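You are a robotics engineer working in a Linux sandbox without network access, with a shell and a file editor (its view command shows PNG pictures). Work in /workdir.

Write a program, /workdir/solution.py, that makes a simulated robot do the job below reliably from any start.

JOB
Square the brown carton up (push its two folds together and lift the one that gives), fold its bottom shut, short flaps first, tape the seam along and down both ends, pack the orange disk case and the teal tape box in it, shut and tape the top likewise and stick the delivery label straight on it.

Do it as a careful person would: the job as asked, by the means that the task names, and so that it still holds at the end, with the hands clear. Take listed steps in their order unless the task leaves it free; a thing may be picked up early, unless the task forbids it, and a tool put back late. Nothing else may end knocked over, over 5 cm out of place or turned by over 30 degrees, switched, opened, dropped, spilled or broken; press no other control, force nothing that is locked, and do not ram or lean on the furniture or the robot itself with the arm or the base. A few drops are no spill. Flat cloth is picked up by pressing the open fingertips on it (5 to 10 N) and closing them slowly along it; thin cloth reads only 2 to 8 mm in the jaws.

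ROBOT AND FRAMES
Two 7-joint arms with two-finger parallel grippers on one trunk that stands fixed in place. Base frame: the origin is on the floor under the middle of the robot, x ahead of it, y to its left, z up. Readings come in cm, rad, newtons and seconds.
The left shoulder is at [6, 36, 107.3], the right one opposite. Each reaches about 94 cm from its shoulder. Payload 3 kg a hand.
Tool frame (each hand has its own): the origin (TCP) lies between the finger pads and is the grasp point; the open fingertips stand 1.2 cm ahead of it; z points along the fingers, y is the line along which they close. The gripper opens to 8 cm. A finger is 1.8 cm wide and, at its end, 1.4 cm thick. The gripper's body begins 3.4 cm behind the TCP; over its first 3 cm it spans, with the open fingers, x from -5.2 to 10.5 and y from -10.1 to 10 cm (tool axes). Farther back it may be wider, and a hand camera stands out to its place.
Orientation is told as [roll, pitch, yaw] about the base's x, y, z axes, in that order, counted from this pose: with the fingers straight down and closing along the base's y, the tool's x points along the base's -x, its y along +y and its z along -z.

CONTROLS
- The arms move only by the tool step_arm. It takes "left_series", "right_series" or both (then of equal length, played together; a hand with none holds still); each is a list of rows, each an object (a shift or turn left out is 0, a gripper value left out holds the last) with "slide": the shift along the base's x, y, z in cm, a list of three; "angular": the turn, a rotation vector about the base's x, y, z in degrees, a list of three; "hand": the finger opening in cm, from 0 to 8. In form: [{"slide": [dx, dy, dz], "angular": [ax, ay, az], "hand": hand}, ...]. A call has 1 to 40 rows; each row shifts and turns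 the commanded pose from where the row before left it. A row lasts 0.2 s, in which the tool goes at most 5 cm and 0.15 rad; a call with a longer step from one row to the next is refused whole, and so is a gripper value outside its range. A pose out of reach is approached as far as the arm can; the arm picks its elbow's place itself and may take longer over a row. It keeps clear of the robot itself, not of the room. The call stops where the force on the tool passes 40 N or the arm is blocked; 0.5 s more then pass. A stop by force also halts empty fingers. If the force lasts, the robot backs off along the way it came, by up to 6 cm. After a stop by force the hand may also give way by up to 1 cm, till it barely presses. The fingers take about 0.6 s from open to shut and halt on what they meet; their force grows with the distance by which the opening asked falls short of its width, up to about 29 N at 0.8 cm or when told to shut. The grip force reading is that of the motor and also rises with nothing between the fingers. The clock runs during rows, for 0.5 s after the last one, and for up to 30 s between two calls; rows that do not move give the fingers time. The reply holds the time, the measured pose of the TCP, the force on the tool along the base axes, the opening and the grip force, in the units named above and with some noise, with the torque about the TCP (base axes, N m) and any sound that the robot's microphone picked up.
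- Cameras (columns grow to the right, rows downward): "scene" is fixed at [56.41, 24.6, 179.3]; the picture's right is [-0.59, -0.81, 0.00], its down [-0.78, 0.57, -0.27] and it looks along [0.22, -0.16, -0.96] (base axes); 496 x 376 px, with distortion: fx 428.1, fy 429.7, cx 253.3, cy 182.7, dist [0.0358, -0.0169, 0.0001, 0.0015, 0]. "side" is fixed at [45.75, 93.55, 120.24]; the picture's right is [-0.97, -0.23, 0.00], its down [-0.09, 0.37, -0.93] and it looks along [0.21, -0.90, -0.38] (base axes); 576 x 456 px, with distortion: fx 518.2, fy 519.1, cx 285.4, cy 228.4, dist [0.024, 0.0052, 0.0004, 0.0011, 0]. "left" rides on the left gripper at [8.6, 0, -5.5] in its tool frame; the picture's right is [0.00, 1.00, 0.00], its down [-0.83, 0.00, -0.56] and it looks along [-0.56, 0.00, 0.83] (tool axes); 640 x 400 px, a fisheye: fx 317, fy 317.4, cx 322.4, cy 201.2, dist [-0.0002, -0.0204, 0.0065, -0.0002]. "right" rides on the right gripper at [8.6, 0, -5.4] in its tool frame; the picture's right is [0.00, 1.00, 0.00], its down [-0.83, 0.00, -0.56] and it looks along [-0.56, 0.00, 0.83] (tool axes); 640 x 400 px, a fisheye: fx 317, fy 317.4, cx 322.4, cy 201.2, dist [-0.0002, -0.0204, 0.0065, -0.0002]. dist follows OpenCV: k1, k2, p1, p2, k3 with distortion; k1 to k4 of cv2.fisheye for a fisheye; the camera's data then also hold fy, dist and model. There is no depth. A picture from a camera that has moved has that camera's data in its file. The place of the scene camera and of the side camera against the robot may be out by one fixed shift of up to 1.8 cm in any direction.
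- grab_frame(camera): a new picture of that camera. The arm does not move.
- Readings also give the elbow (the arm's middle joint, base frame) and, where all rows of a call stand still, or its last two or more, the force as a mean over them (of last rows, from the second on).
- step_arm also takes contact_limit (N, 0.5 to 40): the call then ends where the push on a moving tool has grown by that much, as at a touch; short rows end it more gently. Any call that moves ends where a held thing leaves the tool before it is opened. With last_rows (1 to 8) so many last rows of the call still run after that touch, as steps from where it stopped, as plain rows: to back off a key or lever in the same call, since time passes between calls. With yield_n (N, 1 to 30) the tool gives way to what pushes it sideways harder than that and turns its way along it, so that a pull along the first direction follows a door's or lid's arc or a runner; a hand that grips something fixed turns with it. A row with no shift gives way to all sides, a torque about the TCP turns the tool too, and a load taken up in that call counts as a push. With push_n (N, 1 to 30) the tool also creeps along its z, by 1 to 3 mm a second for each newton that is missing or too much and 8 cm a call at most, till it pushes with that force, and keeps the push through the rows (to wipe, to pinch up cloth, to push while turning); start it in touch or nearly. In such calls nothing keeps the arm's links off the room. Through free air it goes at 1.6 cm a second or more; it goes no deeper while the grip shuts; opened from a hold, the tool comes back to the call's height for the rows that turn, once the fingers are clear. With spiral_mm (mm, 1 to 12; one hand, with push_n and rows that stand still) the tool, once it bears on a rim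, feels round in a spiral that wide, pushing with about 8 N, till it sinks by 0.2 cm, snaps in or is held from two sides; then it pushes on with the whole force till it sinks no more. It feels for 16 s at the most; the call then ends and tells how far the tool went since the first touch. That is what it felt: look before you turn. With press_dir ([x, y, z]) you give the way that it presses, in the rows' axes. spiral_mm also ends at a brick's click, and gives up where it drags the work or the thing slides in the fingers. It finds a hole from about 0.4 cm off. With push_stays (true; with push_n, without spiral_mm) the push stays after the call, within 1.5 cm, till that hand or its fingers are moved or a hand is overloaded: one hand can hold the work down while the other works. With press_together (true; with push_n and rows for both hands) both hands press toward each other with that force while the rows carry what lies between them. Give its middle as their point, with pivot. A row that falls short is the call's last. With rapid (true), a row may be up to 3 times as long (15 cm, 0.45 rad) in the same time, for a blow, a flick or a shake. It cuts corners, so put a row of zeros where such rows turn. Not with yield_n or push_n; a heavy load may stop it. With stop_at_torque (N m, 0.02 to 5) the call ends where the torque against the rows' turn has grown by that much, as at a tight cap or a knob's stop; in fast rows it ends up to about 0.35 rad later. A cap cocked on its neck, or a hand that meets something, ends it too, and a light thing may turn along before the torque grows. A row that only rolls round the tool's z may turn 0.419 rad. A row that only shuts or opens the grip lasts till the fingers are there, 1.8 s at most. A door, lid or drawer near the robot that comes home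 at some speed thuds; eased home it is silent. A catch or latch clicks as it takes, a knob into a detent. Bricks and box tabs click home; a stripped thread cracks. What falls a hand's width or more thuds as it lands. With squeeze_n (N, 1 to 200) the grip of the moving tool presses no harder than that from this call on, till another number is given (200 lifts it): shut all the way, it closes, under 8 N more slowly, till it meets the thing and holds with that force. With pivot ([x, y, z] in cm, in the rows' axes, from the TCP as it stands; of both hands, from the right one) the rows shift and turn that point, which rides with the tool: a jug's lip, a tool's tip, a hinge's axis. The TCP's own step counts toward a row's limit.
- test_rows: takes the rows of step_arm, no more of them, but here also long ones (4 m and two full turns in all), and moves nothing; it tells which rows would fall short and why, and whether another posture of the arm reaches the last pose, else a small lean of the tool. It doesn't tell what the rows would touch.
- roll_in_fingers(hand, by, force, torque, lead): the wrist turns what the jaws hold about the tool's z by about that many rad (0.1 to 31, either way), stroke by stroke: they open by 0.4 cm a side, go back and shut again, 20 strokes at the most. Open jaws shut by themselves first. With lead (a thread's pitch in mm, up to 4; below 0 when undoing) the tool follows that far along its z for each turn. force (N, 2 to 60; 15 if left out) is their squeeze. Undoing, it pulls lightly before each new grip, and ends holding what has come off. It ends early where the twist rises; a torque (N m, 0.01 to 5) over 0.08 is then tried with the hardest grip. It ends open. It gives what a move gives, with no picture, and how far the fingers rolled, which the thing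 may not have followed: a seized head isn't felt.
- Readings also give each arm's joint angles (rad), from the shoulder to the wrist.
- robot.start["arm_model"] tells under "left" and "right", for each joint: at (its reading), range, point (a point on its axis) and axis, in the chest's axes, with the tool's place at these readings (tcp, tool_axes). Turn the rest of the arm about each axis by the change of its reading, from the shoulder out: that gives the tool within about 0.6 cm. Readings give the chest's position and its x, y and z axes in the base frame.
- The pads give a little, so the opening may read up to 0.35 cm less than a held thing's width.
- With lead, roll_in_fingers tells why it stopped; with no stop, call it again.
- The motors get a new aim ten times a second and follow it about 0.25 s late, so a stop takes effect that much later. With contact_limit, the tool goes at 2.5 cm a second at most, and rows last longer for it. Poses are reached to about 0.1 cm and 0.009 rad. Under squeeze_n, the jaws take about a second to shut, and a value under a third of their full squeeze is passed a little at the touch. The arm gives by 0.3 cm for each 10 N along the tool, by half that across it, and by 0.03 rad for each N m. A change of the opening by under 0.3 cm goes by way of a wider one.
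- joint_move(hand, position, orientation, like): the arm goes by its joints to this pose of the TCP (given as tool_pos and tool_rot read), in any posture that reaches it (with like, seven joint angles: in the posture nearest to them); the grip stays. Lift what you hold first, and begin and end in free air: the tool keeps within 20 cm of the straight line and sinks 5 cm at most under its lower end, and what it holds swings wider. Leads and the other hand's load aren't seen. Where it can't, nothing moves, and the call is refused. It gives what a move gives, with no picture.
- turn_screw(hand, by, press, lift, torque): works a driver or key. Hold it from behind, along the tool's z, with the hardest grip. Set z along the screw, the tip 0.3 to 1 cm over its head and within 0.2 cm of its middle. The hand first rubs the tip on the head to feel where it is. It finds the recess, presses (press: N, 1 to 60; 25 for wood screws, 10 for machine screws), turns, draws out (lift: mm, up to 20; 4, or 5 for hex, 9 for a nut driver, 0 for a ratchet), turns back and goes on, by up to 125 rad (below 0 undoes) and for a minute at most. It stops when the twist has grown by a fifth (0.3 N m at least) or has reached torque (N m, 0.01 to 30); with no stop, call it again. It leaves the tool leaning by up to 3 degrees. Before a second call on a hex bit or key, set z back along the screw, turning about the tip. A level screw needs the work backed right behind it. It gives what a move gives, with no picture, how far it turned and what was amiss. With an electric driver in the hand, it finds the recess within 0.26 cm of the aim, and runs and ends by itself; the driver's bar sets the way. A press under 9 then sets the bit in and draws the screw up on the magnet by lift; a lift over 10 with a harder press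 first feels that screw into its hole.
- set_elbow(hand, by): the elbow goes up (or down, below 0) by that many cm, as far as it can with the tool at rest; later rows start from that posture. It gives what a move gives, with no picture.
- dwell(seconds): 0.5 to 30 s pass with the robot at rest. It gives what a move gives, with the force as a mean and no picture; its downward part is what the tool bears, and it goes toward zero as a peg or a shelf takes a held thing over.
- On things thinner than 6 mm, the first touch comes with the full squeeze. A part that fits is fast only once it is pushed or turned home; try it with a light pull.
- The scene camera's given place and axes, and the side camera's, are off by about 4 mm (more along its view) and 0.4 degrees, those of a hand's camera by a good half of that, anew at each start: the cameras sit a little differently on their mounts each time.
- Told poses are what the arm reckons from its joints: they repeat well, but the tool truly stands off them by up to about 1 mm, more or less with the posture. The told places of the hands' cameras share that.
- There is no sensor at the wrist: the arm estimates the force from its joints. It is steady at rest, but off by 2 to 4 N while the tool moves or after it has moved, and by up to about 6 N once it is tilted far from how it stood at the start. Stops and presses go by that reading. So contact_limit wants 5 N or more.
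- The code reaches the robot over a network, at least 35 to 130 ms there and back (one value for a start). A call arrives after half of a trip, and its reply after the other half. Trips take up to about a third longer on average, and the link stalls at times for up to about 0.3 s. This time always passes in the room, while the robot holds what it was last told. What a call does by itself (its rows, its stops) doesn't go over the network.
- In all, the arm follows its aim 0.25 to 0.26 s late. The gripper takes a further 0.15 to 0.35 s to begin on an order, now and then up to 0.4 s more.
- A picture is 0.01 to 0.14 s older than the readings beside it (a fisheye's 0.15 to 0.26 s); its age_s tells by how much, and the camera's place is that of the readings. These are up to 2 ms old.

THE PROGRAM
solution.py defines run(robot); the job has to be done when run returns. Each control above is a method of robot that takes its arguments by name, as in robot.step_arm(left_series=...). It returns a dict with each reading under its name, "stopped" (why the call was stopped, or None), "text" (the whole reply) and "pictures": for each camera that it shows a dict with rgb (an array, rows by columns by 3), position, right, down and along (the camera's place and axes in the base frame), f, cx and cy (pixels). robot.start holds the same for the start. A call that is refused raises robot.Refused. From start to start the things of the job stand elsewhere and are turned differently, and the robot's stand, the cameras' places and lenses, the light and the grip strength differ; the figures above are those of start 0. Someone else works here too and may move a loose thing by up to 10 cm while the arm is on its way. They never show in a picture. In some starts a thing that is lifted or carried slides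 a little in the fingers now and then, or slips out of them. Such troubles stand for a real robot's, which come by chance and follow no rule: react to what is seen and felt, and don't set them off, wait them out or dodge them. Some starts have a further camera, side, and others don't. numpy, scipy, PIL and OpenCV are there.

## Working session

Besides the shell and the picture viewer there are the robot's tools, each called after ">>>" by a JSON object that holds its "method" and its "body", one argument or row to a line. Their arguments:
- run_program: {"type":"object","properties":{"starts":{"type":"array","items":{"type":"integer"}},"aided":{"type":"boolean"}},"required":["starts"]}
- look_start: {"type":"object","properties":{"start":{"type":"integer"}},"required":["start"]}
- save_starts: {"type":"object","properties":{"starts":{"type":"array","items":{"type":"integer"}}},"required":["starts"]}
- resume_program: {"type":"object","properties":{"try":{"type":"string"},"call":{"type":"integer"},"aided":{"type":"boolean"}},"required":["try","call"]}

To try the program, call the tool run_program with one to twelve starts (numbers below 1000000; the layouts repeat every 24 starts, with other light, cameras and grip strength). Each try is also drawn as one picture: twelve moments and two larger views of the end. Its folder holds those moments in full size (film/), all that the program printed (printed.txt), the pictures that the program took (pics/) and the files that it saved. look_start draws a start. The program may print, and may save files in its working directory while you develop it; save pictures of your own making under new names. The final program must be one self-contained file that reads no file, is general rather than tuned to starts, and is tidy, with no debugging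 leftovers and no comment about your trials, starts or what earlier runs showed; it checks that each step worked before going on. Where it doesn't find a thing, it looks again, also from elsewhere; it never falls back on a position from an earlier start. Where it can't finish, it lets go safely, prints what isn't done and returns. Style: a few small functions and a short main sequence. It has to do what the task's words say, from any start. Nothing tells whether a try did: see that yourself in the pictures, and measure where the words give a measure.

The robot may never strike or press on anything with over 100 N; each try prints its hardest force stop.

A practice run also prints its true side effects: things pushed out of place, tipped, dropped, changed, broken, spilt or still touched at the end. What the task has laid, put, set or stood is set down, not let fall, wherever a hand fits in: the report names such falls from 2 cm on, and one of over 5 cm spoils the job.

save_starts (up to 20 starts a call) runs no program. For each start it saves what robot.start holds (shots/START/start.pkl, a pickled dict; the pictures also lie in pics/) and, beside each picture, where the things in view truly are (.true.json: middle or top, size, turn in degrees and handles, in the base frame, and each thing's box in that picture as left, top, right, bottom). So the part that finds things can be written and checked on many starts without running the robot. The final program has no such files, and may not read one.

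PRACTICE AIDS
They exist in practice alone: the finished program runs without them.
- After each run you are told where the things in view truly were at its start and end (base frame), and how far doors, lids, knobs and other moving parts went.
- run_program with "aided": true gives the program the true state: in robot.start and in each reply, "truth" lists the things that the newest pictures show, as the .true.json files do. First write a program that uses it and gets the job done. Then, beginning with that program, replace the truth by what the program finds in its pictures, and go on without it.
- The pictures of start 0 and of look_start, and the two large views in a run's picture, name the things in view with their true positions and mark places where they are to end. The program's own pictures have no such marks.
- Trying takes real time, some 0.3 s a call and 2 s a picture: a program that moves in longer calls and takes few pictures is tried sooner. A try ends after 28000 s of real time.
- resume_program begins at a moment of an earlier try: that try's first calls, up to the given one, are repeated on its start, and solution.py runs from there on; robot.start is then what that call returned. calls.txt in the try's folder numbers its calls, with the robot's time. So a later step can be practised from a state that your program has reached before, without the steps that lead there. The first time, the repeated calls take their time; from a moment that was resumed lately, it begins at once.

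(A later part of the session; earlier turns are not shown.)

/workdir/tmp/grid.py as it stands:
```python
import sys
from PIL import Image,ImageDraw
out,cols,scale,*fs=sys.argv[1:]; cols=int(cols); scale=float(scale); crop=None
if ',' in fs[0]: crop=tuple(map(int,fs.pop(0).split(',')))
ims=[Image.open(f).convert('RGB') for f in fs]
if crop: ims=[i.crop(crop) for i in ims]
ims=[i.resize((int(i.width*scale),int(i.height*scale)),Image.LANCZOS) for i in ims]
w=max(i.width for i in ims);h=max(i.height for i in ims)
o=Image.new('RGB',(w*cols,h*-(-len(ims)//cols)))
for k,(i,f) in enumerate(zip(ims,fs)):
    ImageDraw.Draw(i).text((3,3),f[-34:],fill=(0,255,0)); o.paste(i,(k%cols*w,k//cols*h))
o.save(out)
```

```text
truly, at the start (base frame, cm): brown carton middle [63.7, -25.6, 75.2], turned -90.0 degrees; orange disk case middle [63.6, -2.3, 76.7], turned -152.0 degrees; brown carton inside top [59.5, -25.6, 82.8], turned -90.0 degrees; teal tape box middle [78.0, 4.1, 76.2], turned -118.0 degrees; delivery label middle [89.6, -5.3, 82.5], turned -70.0 degrees; brown carton back bottom flap middle [55.2, -40.7, 76.1], turned to 0.0 degrees (shut 90.0, open 0.0); brown carton front bottom flap middle [55.1, -25.7, 75.2], turned to 0.0 degrees (shut 90.0, open 0.0); brown carton left bottom flap middle [55.4, -22.7, 75.8], turned to 0.0 degrees (shut 90.0, open 0.0); brown carton back wall middle [63.8, -40.6, 76.1], turned to 178.0 degrees (shut 90.0, open 0.0); brown carton left wall middle [63.7, -22.6, 75.8], turned to 2.0 degrees (shut 90.0, open 0.0); brown carton back top flap middle [72.5, -40.5, 76.1], turned to 0.0 degrees (shut 90.0, open 0.0)
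truly, at the end (base frame, cm): brown carton middle [65.7, -39.7, 80.0], turned -180.0 degrees; orange disk case middle [65.4, -31.4, 77.1], turned 0.0 degrees; brown carton inside top [65.7, -32.0, 75.8], turned -180.0 degrees; teal tape box middle [65.4, -31.1, 80.0], turned -180.0 degrees; delivery label middle [66.2, -35.8, 85.0], turned -81.0 degrees; brown carton back top flap middle [65.0, -28.2, 84.8], turned to 90.2 degrees (shut 90.0, open 0.0); brown carton front top flap middle [65.7, -35.9, 84.8], turned to 90.4 degrees (shut 90.0, open 0.0); brown carton right top flap middle [58.5, -31.9, 84.0], turned to 96.5 degrees (shut 90.0, open 0.0); brown carton back wall middle [65.0, -24.3, 80.0], turned to 92.6 degrees (shut 90.0, open 0.0); brown carton right wall middle [54.7, -32.1, 80.0], turned to 87.4 degrees (shut 90.0, open 0.0); brown carton left top flap middle [72.3, -32.1, 83.8], turned to 99.6 degrees (shut 90.0, open 0.0); brown carton back bottom flap middle [65.0, -28.2, 75.2], turned to 89.9 degrees (shut 90.0, open 0.0); brown carton front bottom flap middle [65.7, -35.9, 75.2], turned to 89.9 degrees (shut 90.0, open 0.0); brown carton left wall middle [76.0, -32.0, 80.0], turned to 87.4 degrees (shut 90.0, open 0.0); brown carton left bottom flap middle [72.2, -32.2, 75.8], turned to 93.6 degrees (shut 90.0, open 0.0); red tape gun middle [76.9, -57.6, 77.9], turned 7.0 degrees
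truly, parts that move: brown carton back bottom flap turns from 90 (shut) to 0 (open) degrees: 0 at the start, 0 to 90.5 on the way, 89.9 at the end; brown carton front bottom flap turns from 90 (shut) to 0 (open) degrees: 0 at the start, -2.1 to 90.5 on the way, 89.9 at the end; brown carton left bottom flap turns from 90 (shut) to 0 (open) degrees: 0 at the start, 0 to 165 on the way, 93.6 at the end; brown carton back wall turns from 90 (shut) to 0 (open) degrees: 178 at the start, 45 to 178 on the way, 92.6 at the end; brown carton left wall turns from 90 (shut) to 0 (open) degrees: 2 at the start, 2 to 135 on the way, 87.4 at the end; brown carton back top flap turns from 90 (shut) to 0 (open) degrees: 0 at the start, -98.9 to 90.5 on the way, 90.2 at the end; brown carton right wall turns from 90 (shut) to 0 (open) degrees: 2 at the start, 2 to 92.2 on the way, 87.4 at the end; brown carton right top flap turns from 90 (shut) to 0 (open) degrees: -0 at the start, -50.9 to 162.8 on the way, 96.5 at the end
put_in: stopped in row 12 (left hand): the held thing left the tool; the commanded pose is now the measured one
tape_seam: stopped in row 1 (right hand): the held thing left the tool; the commanded pose is now the measured one
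tape_seam: the tape did not catch
Stopped: the label sits askew. Not done: stick the label on.

start 103: the program ran to its end; ended at 929 s after 388 calls; force stops 0; side effects: none; picture: runs/089_start103/film.png
truly, at the start (base frame, cm): brown carton middle [74.8, -3.1, 75.2], turned -101.0 degrees; orange disk case middle [80.4, 36.3, 76.7], turned 29.0 degrees; brown carton inside top [70.7, -2.3, 82.8], turned -101.0 degrees; teal tape box middle [67.7, 19.4, 76.2], turned -76.0 degrees; delivery label middle [92.5, 28.5, 82.5], turned -81.0 degrees; brown carton back bottom flap middle [63.4, -16.1, 76.1], turned to 0.0 degrees (shut 90.0, open 0.0); brown carton right bottom flap middle [63.2, -19.1, 75.4], turned to -0.0 degrees (shut 90.0, open 0.0); brown carton back wall middle [71.9, -17.8, 76.1], turned to 178.0 degrees (shut 90.0, open 0.0); brown carton front bottom flap middle [66.4, -1.4, 75.2], turned to 0.0 degrees (shut 90.0, open 0.0); brown carton left bottom flap middle [67.4, 1.5, 75.8], turned to 0.0 degrees (shut 90.0, open 0.0); brown carton left wall middle [75.4, -0.2, 75.8], turned to 2.0 degrees (shut 90.0, open 0.0); brown carton back top flap middle [80.3, -19.5, 76.1], turned to 0.0 degrees (shut 90.0, open 0.0); brown carton front top flap middle [83.3, -4.8, 75.2], turned to 0.0 degrees (shut 90.0, open 0.0); brown carton left top flap middle [83.5, -1.8, 75.8], turned to 0.0 degrees (shut 90.0, open 0.0); red tape gun middle [86.8, -32.6, 77.9], turned 0.0 degrees
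truly, at the end (base frame, cm): brown carton middle [67.5, -11.4, 80.0], turned 176.0 degrees; orange disk case middle [67.9, -2.6, 77.2], turned 176.0 degrees; brown carton inside top [68.1, -3.7, 75.8], turned 176.0 degrees; teal tape box middle [67.8, -2.7, 80.1], turned 176.0 degrees; delivery label middle [67.8, -0.3, 85.0], turned -94.0 degrees; brown carton back top flap middle [67.8, 0.2, 84.8], turned to 90.4 degrees (shut 90.0, open 0.0); brown carton front top flap middle [67.8, -7.6, 84.8], turned to 90.5 degrees (shut 90.0, open 0.0); brown carton right top flap middle [60.9, -3.0, 84.0], turned to 96.7 degrees (shut 90.0, open 0.0); brown carton back wall middle [68.1, 4.0, 80.0], turned to 92.6 degrees (shut 90.0, open 0.0); brown carton right wall middle [57.1, -2.9, 80.0], turned to 87.4 degrees (shut 90.0, open 0.0); brown carton left top flap middle [74.7, -4.4, 83.7], turned to 100.4 degrees (shut 90.0, open 0.0); brown carton front bottom flap middle [67.8, -7.6, 75.2], turned to 90.0 degrees (shut 90.0, open 0.0); brown carton back bottom flap middle [67.8, 0.2, 75.2], turned to 90.0 degrees (shut 90.0, open 0.0); brown carton left wall middle [78.4, -4.5, 80.0], turned to 87.4 degrees (shut 90.0, open 0.0); brown carton left bottom flap middle [74.6, -4.4, 75.5], turned to 89.7 degrees (shut 90.0, open 0.0)
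truly, parts that move: brown carton back bottom flap turns from 90 (shut) to 0 (open) degrees: 0 at the start, 0 to 90.5 on the way, 90 at the end; brown carton right bottom flap turns from 90 (shut) to 0 (open) degrees: -0 at the start, -0 to 165.6 on the way, 95.1 at the end; brown carton back wall turns from 90 (shut) to 0 (open) degrees: 178 at the start, 45 to 178 on the way, 92.6 at the end; brown carton front bottom flap turns from 90 (shut) to 0 (open) degrees: 0 at the start, -2 to 90.5 on the way, 90 at the end; brown carton left bottom flap turns from 90 (shut) to 0 (open) degrees: 0 at the start, 0 to 164.1 on the way, 89.7 at the end; brown carton left wall turns from 90 (shut) to 0 (open) degrees: 2 at the start, 2 to 135 on the way, 87.4 at the end; brown carton back top flap turns from 90 (shut) to 0 (open) degrees: 0 at the start, -98.8 to 90.5 on the way, 90.4 at the end; brown carton front top flap turns from 90 (shut) to 0 (open) degrees: 0 at the start, -99 to 90.6 on the way, 90.5 at the end

start 104: the program ran to its end; ended at 930 s after 387 calls; force stops 0; side effects: none; picture: runs/089_start104/film.png
truly, at the start (base frame, cm): brown carton middle [74.1, -16.2, 75.2], turned -81.0 degrees; orange disk case middle [61.3, 18.7, 76.7], turned 106.0 degrees; brown carton inside top [69.9, -16.8, 82.8], turned -81.0 degrees; teal tape box middle [73.9, 11.1, 76.2], turned 3.0 degrees; delivery label middle [89.8, 8.0, 82.5], turned -88.0 degrees; brown carton front bottom flap middle [65.5, -17.5, 75.2], turned to 0.0 degrees (shut 90.0, open 0.0); brown carton left bottom flap middle [65.5, -14.4, 75.8], turned to 0.0 degrees (shut 90.0, open 0.0); brown carton back bottom flap middle [67.8, -32.3, 76.1], turned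 to 0.0 degrees (shut 90.0, open 0.0); brown carton right bottom flap middle [68.7, -35.2, 75.4], turned to -0.0 degrees (shut 90.0, open 0.0); brown carton left wall middle [73.6, -13.2, 75.8], turned to 2.0 degrees (shut 90.0, open 0.0); brown carton back wall middle [76.4, -31.0, 76.1], turned to 178.0 degrees (shut 90.0, open 0.0); brown carton left top flap middle [81.8, -11.9, 75.8], turned to 0.0 degrees (shut 90.0, open 0.0); red tape gun middle [71.4, -48.9, 77.9], turned -6.0 degrees; brown carton front top flap middle [82.6, -14.8, 75.2], turned to 0.0 degrees (shut 90.0, open 0.0); brown carton back top flap middle [84.9, -29.7, 76.1], turned to 0.0 degrees (shut 90.0, open 0.0)
truly, at the end (base frame, cm): brown carton middle [65.8, -14.9, 80.0], turned -178.0 degrees; orange disk case middle [65.2, -6.2, 77.0], turned 2.0 degrees; brown carton inside top [65.6, -7.2, 75.8], turned -178.0 degrees; teal tape box middle [65.3, -6.3, 79.9], turned -178.0 degrees; delivery label middle [65.0, -3.7, 85.0], turned -88.0 degrees; brown carton back top flap middle [64.8, -3.4, 84.8], turned to 90.4 degrees (shut 90.0, open 0.0); brown carton front top flap middle [65.7, -11.1, 84.8], turned to 90.4 degrees (shut 90.0, open 0.0); brown carton right top flap middle [58.3, -7.2, 83.8], turned to 99.3 degrees (shut 90.0, open 0.0); brown carton back wall middle [64.7, 0.5, 80.0], turned to 92.6 degrees (shut 90.0, open 0.0); brown carton right wall middle [54.6, -7.5, 80.0], turned to 87.4 degrees (shut 90.0, open 0.0); brown carton left top flap middle [72.2, -7.2, 83.9], turned to 98.4 degrees (shut 90.0, open 0.0); brown carton right bottom flap middle [58.4, -7.2, 75.8], turned to 94.0 degrees (shut 90.0, open 0.0); brown carton back bottom flap middle [64.8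, -3.4, 75.2], turned to 90.0 degrees (shut 90.0, open 0.0); brown carton front bottom flap middle [65.7, -11.1, 75.2], turned to 90.0 degrees (shut 90.0, open 0.0); brown carton left wall middle [75.9, -6.9, 80.0], turned to 87.4 degrees (shut 90.0, open 0.0); brown carton left bottom flap middle [72.1, -7.2, 75.9], turned to 94.3 degrees (shut 90.0, open 0.0)
truly, parts that move: brown carton front bottom flap turns from 90 (shut) to 0 (open) degrees: 0 at the start, -2.1 to 90.5 on the way, 90 at the end; brown carton left bottom flap turns from 90 (shut) to 0 (open) degrees: 0 at the start, 0 to 163.9 on the way, 94.3 at the end; brown carton back bottom flap turns from 90 (shut) to 0 (open) degrees: 0 at the start, 0 to 90.5 on the way, 90 at the end; brown carton right bottom flap turns from 90 (shut) to 0 (open) degrees: -0 at the start, -0 to 163.8 on the way, 94 at the end; brown carton left wall turns from 90 (shut) to 0 (open) degrees: 2 at the start, 2 to 135 on the way, 87.4 at the end; brown carton back wall turns from 90 (shut) to 0 (open) degrees: 178 at the start, 45 to 178 on the way, 92.6 at the end; brown carton left top flap turns from 90 (shut) to 0 (open) degrees: 0 at the start, -51.1 to 166.9 on the way, 98.4 at the end; brown carton front top flap turns from 90 (shut) to 0 (open) degrees: 0 at the start, -96.5 to 90.5 on the way, 90.4 at the end

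start 105: the program ran to its end; ended at 998 s after 447 calls; force stops 0; side effects: none; picture: runs/089_start105/film.png
truly, at the start (base frame, cm): brown carton middle [69.2, -6.5, 75.2], turned -62.0 degrees; orange disk case middle [70.4, 31.3, 76.7], turned -46.0 degrees; brown carton inside top [65.5, -8.5, 82.8], turned -62.0 degrees; teal tape box middle [61.7, 11.4, 76.2], turned 82.0 degrees; delivery label middle [84.6, 27.5, 82.5], turned -107.0 degrees; brown carton left bottom flap middle [60.5, -7.7, 75.8], turned to 0.0 degrees (shut 90.0, open 0.0); brown carton front bottom flap middle [61.6, -10.5, 75.2], turned to 0.0 degrees (shut 90.0, open 0.0); brown carton back bottom flap middle [68.6, -23.8, 76.1], turned to 0.0 degrees (shut 90.0, open 0.0); brown carton left wall middle [67.8, -3.9, 75.8], turned to 2.0 degrees (shut 90.0, open 0.0); brown carton back wall middle [76.2, -19.8, 76.1], turned to 178.0 degrees (shut 90.0, open 0.0); brown carton right bottom flap middle [70.3, -26.3, 75.4], turned to -0.0 degrees (shut 90.0, open 0.0); label feeder middle [87.1, 26.8, 78.7], turned -107.0 degrees; brown carton left top flap middle [75.1, 0.0, 75.8], turned to 0.0 degrees (shut 90.0, open 0.0); brown carton front top flap middle [76.9, -2.5, 75.2], turned to 0.0 degrees (shut 90.0, open 0.0); brown carton back top flap middle [83.8, -15.8, 76.1], turned to 0.0 degrees (shut 90.0, open 0.0); brown carton right top flap middle [84.9, -18.6, 75.4], turned to -0.0 degrees (shut 90.0, open 0.0)
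truly, at the end (base frame, cm): brown carton middle [65.7, -14.7, 80.0], turned -179.0 degrees; orange disk case middle [65.3, -6.0, 77.2], turned -180.0 degrees; brown carton inside top [65.6, -7.0, 75.8], turned -179.0 degrees; teal tape box middle [65.3, -6.0, 80.1], turned 1.0 degrees; delivery label middle [65.1, -3.5, 85.0], turned -89.0 degrees; brown carton back top flap middle [64.9, -3.2, 84.8], turned to 90.3 degrees (shut 90.0, open 0.0); brown carton front top flap middle [65.6, -10.9, 84.8], turned to 90.5 degrees (shut 90.0, open 0.0); brown carton right top flap middle [58.4, -7.0, 84.2], turned to 93.3 degrees (shut 90.0, open 0.0); brown carton back wall middle [64.8, 0.6, 80.0], turned to 92.6 degrees (shut 90.0, open 0.0); brown carton right wall middle [54.6, -7.2, 80.0], turned to 87.4 degrees (shut 90.0, open 0.0); brown carton left top flap middle [72.2, -7.1, 83.6], turned to 102.3 degrees (shut 90.0, open 0.0); brown carton right bottom flap middle [58.4, -7.0, 75.8], turned to 92.9 degrees (shut 90.0, open 0.0); brown carton back bottom flap middle [64.9, -3.2, 75.2], turned to 90.0 degrees (shut 90.0, open 0.0); brown carton front bottom flap middle [65.6, -10.9, 75.2], turned to 90.0 degrees (shut 90.0, open 0.0); brown carton left wall middle [75.9, -6.9, 80.0], turned to 87.4 degrees (shut 90.0, open 0.0); brown carton left bottom flap middle [72.1, -7.1, 75.5], turned to 89.7 degrees (shut 90.0, open 0.0)
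truly, parts that move: brown carton left bottom flap turns from 90 (shut) to 0 (open) degrees: 0 at the start, 0 to 162.9 on the way, 89.7 at the end; brown carton front bottom flap turns from 90 (shut) to 0 (open) degrees: 0 at the start, -2 to 90.5 on the way, 90 at the end; brown carton back bottom flap turns from 90 (shut) to 0 (open) degrees: 0 at the start, 0 to 90.5 on the way, 90 at the end; brown carton left wall turns from 90 (shut) to 0 (open) degrees: 2 at the start, 2 to 135 on the way, 87.4 at the end; brown carton back wall turns from 90 (shut) to 0 (open) degrees: 178 at the start, 45 to 178 on the way, 92.6 at the end; brown carton right bottom flap turns from 90 (shut) to 0 (open) degrees: -0 at the start, -0 to 162.1 on the way, 92.9 at the end; brown carton left top flap turns from 90 (shut) to 0 (open) degrees: 0 at the start, -47.4 to 172 on the way, 102.3 at the end; brown carton front top flap turns from 90 (shut) to 0 (open) degrees: 0 at the start, -98.8 to 90.6 on the way, 90.5 at the end
put_in: stopped in row 16 (left hand): the held thing left the tool; the commanded pose is now the measured one

start 106: the program ran to its end; ended at 894 s after 396 calls; force stops 0; side effects: none; picture: runs/089_start106/film.png
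truly, at the start (base frame, cm): brown carton middle [63.9, -12.0, 75.2], turned -91.0 degrees; orange disk case middle [75.8, 10.1, 76.7], turned -53.0 degrees; brown carton inside top [59.7, -11.9, 82.8], turned -91.0 degrees; teal tape box middle [63.5, 20.0, 76.2], turned 64.0 degrees; delivery label middle [90.0, 5.5, 82.5], turned -104.0 degrees; brown carton back bottom flap middle [54.9, -26.8, 76.1], turned to 0.0 degrees (shut 90.0, open 0.0); brown carton front bottom flap middle [55.2, -11.8, 75.2], turned to 0.0 degrees (shut 90.0, open 0.0); brown carton left bottom flap middle [55.7, -8.8, 75.8], turned to 0.0 degrees (shut 90.0, open 0.0); brown carton right bottom flap middle [55.2, -29.8, 75.4], turned to -0.0 degrees (shut 90.0, open 0.0); brown carton back wall middle [63.5, -27.0, 76.1], turned to 178.0 degrees (shut 90.0, open 0.0); brown carton left wall middle [63.9, -9.0, 75.8], turned to 2.0 degrees (shut 90.0, open 0.0); brown carton right wall middle [63.5, -30.0, 75.4], turned to 2.0 degrees (shut 90.0, open 0.0); brown carton back top flap middle [72.2, -27.2, 76.1], turned to 0.0 degrees (shut 90.0, open 0.0); brown carton front top flap middle [72.5, -12.2, 75.2], turned to 0.0 degrees (shut 90.0, open 0.0); brown carton left top flap middle [72.2, -9.1, 75.8], turned to 0.0 degrees (shut 90.0, open 0.0); brown carton right top flap middle [71.7, -30.2, 75.4], turned to -0.0 degrees (shut 90.0, open 0.0)
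truly, at the end (base frame, cm): brown carton middle [66.7, -14.5, 80.0], turned -179.0 degrees; orange disk case middle [66.1, -5.8, 77.0], turned -179.0 degrees; brown carton inside top [66.5, -6.8, 75.8], turned -179.0 degrees; teal tape box middle [66.2, -5.9, 79.9], turned 1.0 degrees; delivery label middle [66.1, -3.1, 85.0], turned -89.0 degrees; brown carton back top flap middle [65.8, -3.0, 84.8], turned to 90.4 degrees (shut 90.0, open 0.0); brown carton front top flap middle [66.6, -10.7, 84.8], turned to 90.5 degrees (shut 90.0, open 0.0); brown carton right top flap middle [59.3, -6.8, 84.0], turned to 97.0 degrees (shut 90.0, open 0.0); brown carton back wall middle [65.7, 0.8, 80.0], turned to 92.6 degrees (shut 90.0, open 0.0); brown carton right wall middle [55.5, -7.0, 80.0], turned to 87.4 degrees (shut 90.0, open 0.0); brown carton left top flap middle [73.2, -6.8, 83.7], turned to 101.2 degrees (shut 90.0, open 0.0); brown carton right bottom flap middle [59.3, -6.8, 75.9], turned to 94.6 degrees (shut 90.0, open 0.0); brown carton back bottom flap middle [65.8, -3.0, 75.2], turned to 90.0 degrees (shut 90.0, open 0.0); brown carton front bottom flap middle [66.6, -10.7, 75.2], turned to 90.0 degrees (shut 90.0, open 0.0); brown carton left wall middle [76.9, -6.6, 80.0], turned to 87.4 degrees (shut 90.0, open 0.0); brown carton left bottom flap middle [73.1, -6.8, 75.6], turned to 89.9 degrees (shut 90.0, open 0.0)
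truly, parts that move: brown carton back bottom flap turns from 90 (shut) to 0 (open) degrees: 0 at the start, 0 to 90.5 on the way, 90 at the end; brown carton front bottom flap turns from 90 (shut) to 0 (open) degrees: 0 at the start, -2.1 to 90.5 on the way, 90 at the end; brown carton left bottom flap turns from 90 (shut) to 0 (open) degrees: 0 at the start, 0 to 164.3 on the way, 89.9 at the end; brown carton right bottom flap turns from 90 (shut) to 0 (open) degrees: -0 at the start, -0 to 165.6 on the way, 94.6 at the end; brown carton back wall turns from 90 (shut) to 0 (open) degrees: 178 at the start, 45 to 178 on the way, 92.6 at the end; brown carton left wall turns from 90 (shut) to 0 (open) degrees: 2 at the start, 2 to 135 on the way, 87.4 at the end; brown carton right wall turns from 90 (shut) to 0 (open) degrees: 2 at the start, 2 to 135 on the way, 87.4 at the end; brown carton back top flap turns from 90 (shut) to 0 (open) degrees: 0 at the start, -98 to 90.5 on the way, 90.4 at the end

start 107: the program ran to its end; ended at 899 s after 388 calls; force stops 0; side effects: none; picture: runs/089_start107/film.png
truly, at the start (base frame, cm): brown carton middle [67.2, -17.0, 75.2], turned -81.0 degrees; orange disk case middle [62.8, 19.8, 76.7], turned 4.0 degrees; brown carton inside top [63.0, -17.6, 82.8], turned -81.0 degrees; teal tape box middle [61.0, 3.1, 76.2], turned -39.0 degrees; delivery label middle [82.2, 13.2, 82.5], turned -64.0 degrees; brown carton back bottom flap middle [60.9, -33.1, 76.1], turned to 0.0 degrees (shut 90.0, open 0.0); brown carton front bottom flap middle [58.7, -18.3, 75.2], turned to 0.0 degrees (shut 90.0, open 0.0); brown carton left bottom flap middle [58.6, -15.2, 75.8], turned to 0.0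 degrees (shut 90.0, open 0.0); brown carton right bottom flap middle [61.8, -36.0, 75.4], turned to -0.0 degrees (shut 90.0, open 0.0); brown carton back wall middle [69.5, -31.8, 76.1], turned to 178.0 degrees (shut 90.0, open 0.0); brown carton left wall middle [66.8, -14.0, 75.8], turned to 2.0 degrees (shut 90.0, open 0.0); brown carton right wall middle [69.9, -34.8, 75.4], turned to 2.0 degrees (shut 90.0, open 0.0); brown carton back top flap middle [78.0, -30.5, 76.1], turned to 0.0 degrees (shut 90.0, open 0.0); brown carton left top flap middle [74.9, -12.8, 75.8], turned to 0.0 degrees (shut 90.0, open 0.0); brown carton front top flap middle [75.7, -15.7, 75.2], turned to 0.0 degrees (shut 90.0, open 0.0); brown carton right top flap middle [78.1, -33.5, 75.4], turned to -0.0 degrees (shut 90.0, open 0.0)
truly, at the end (base frame, cm): brown carton middle [64.7, -16.7, 80.0], turned -180.0 degrees; orange disk case middle [64.3, -8.1, 77.0], turned -180.0 degrees; brown carton inside top [64.6, -9.0, 75.8], turned -180.0 degrees; teal tape box middle [64.3, -7.9, 79.9], turned -180.0 degrees; delivery label middle [64.3, -5.4, 85.0], turned -90.0 degrees; brown carton back top flap middle [64.0, -5.2, 84.8], turned to 90.3 degrees (shut 90.0, open 0.0); brown carton front top flap middle [64.6, -12.9, 84.8], turned to 90.5 degrees (shut 90.0, open 0.0); brown carton right top flap middle [57.4, -8.9, 84.1], turned to 94.1 degrees (shut 90.0, open 0.0); brown carton back wall middle [63.9, -1.3, 80.0], turned to 92.6 degrees (shut 90.0, open 0.0); brown carton right wall middle [53.6, -9.1, 80.0], turned to 87.4 degrees (shut 90.0, open 0.0); brown carton left top flap middle [71.3, -9.1, 83.6], turned to 101.7 degrees (shut 90.0, open 0.0); brown carton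 right bottom flap middle [57.4, -8.9, 75.9], turned to 94.3 degrees (shut 90.0, open 0.0); brown carton back bottom flap middle [64.0, -5.2, 75.2], turned to 90.0 degrees (shut 90.0, open 0.0); brown carton front bottom flap middle [64.6, -12.9, 75.2], turned to 90.0 degrees (shut 90.0, open 0.0); brown carton left wall middle [75.0, -9.0, 80.0], turned to 87.4 degrees (shut 90.0, open 0.0); brown carton left bottom flap middle [71.2, -9.2, 75.6], turned to 89.9 degrees (shut 90.0, open 0.0)
truly, parts that move: brown carton back bottom flap turns from 90 (shut) to 0 (open) degrees: 0 at the start, 0 to 90.5 on the way, 90 at the end; brown carton front bottom flap turns from 90 (shut) to 0 (open) degrees: 0 at the start, -2 to 90.5 on the way, 90 at the end; brown carton left bottom flap turns from 90 (shut) to 0 (open) degrees: 0 at the start, 0 to 164.7 on the way, 89.9 at the end; brown carton right bottom flap turns from 90 (shut) to 0 (open) degrees: -0 at the start, -0 to 165.2 on the way, 94.3 at the end; brown carton back wall turns from 90 (shut) to 0 (open) degrees: 178 at the start, 45 to 178 on the way, 92.6 at the end; brown carton left wall turns from 90 (shut) to 0 (open) degrees: 2 at the start, 2 to 135 on the way, 87.4 at the end; brown carton right wall turns from 90 (shut) to 0 (open) degrees: 2 at the start, 2 to 135 on the way, 87.4 at the end; brown carton back top flap turns from 90 (shut) to 0 (open) degrees: 0 at the start, -98.5 to 90.4 on the way, 90.3 at the end
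```

```bash
cd /workdir && ls runs/089_start102/pics | grep png | tail -12 | tr '\n' ' '; tail -62 runs/089_start102/calls.txt | head -32 | tr '\n' ';'; python3 tmp/grid.py tmp/g.png 3 0.75 $(ls runs/089_start102/pics/*.png | tail -9)
```

```text
554_left.png 557_left.png 558_right.png 566_left.png 567_right.png 572_left.png 577_right.png 584_left.png 620_left.png 621_right.png 624_left.png 625_right.png 511 1222.0 s step_arm;512 1223.1 s dwell;513 1223.2 s grab_frame;514 1223.4 s grab_frame;515 1228.6 s step_arm;516 1231.8 s step_arm;517 1233.0 s dwell;518 1233.1 s grab_frame;519 1236.8 s step_arm;520 1241.5 s step_arm;521 1242.5 s set_elbow;522 1243.6 s dwell;523 1243.7 s grab_frame;524 1245.8 s step_arm;525 1248.0 s step_arm;526 1250.0 s step_arm;527 1251.2 s step_arm;528 1256.3 s step_arm;529 1257.3 s step_arm;530 1257.4 s grab_frame;531 1260.7 s step_arm;532 1264.5 s step_arm;533 1266.7 s step_arm;534 1268.5 s step_arm;535 1271.7 s step_arm;536 1275.8 s step_arm;537 1277.7 s step_arm;538 1280.4 s step_arm;539 1281.4 s step_arm;540 1284.1 s step_arm;541 1285.1 s step_arm;542 1287.7 s step_arm;
```

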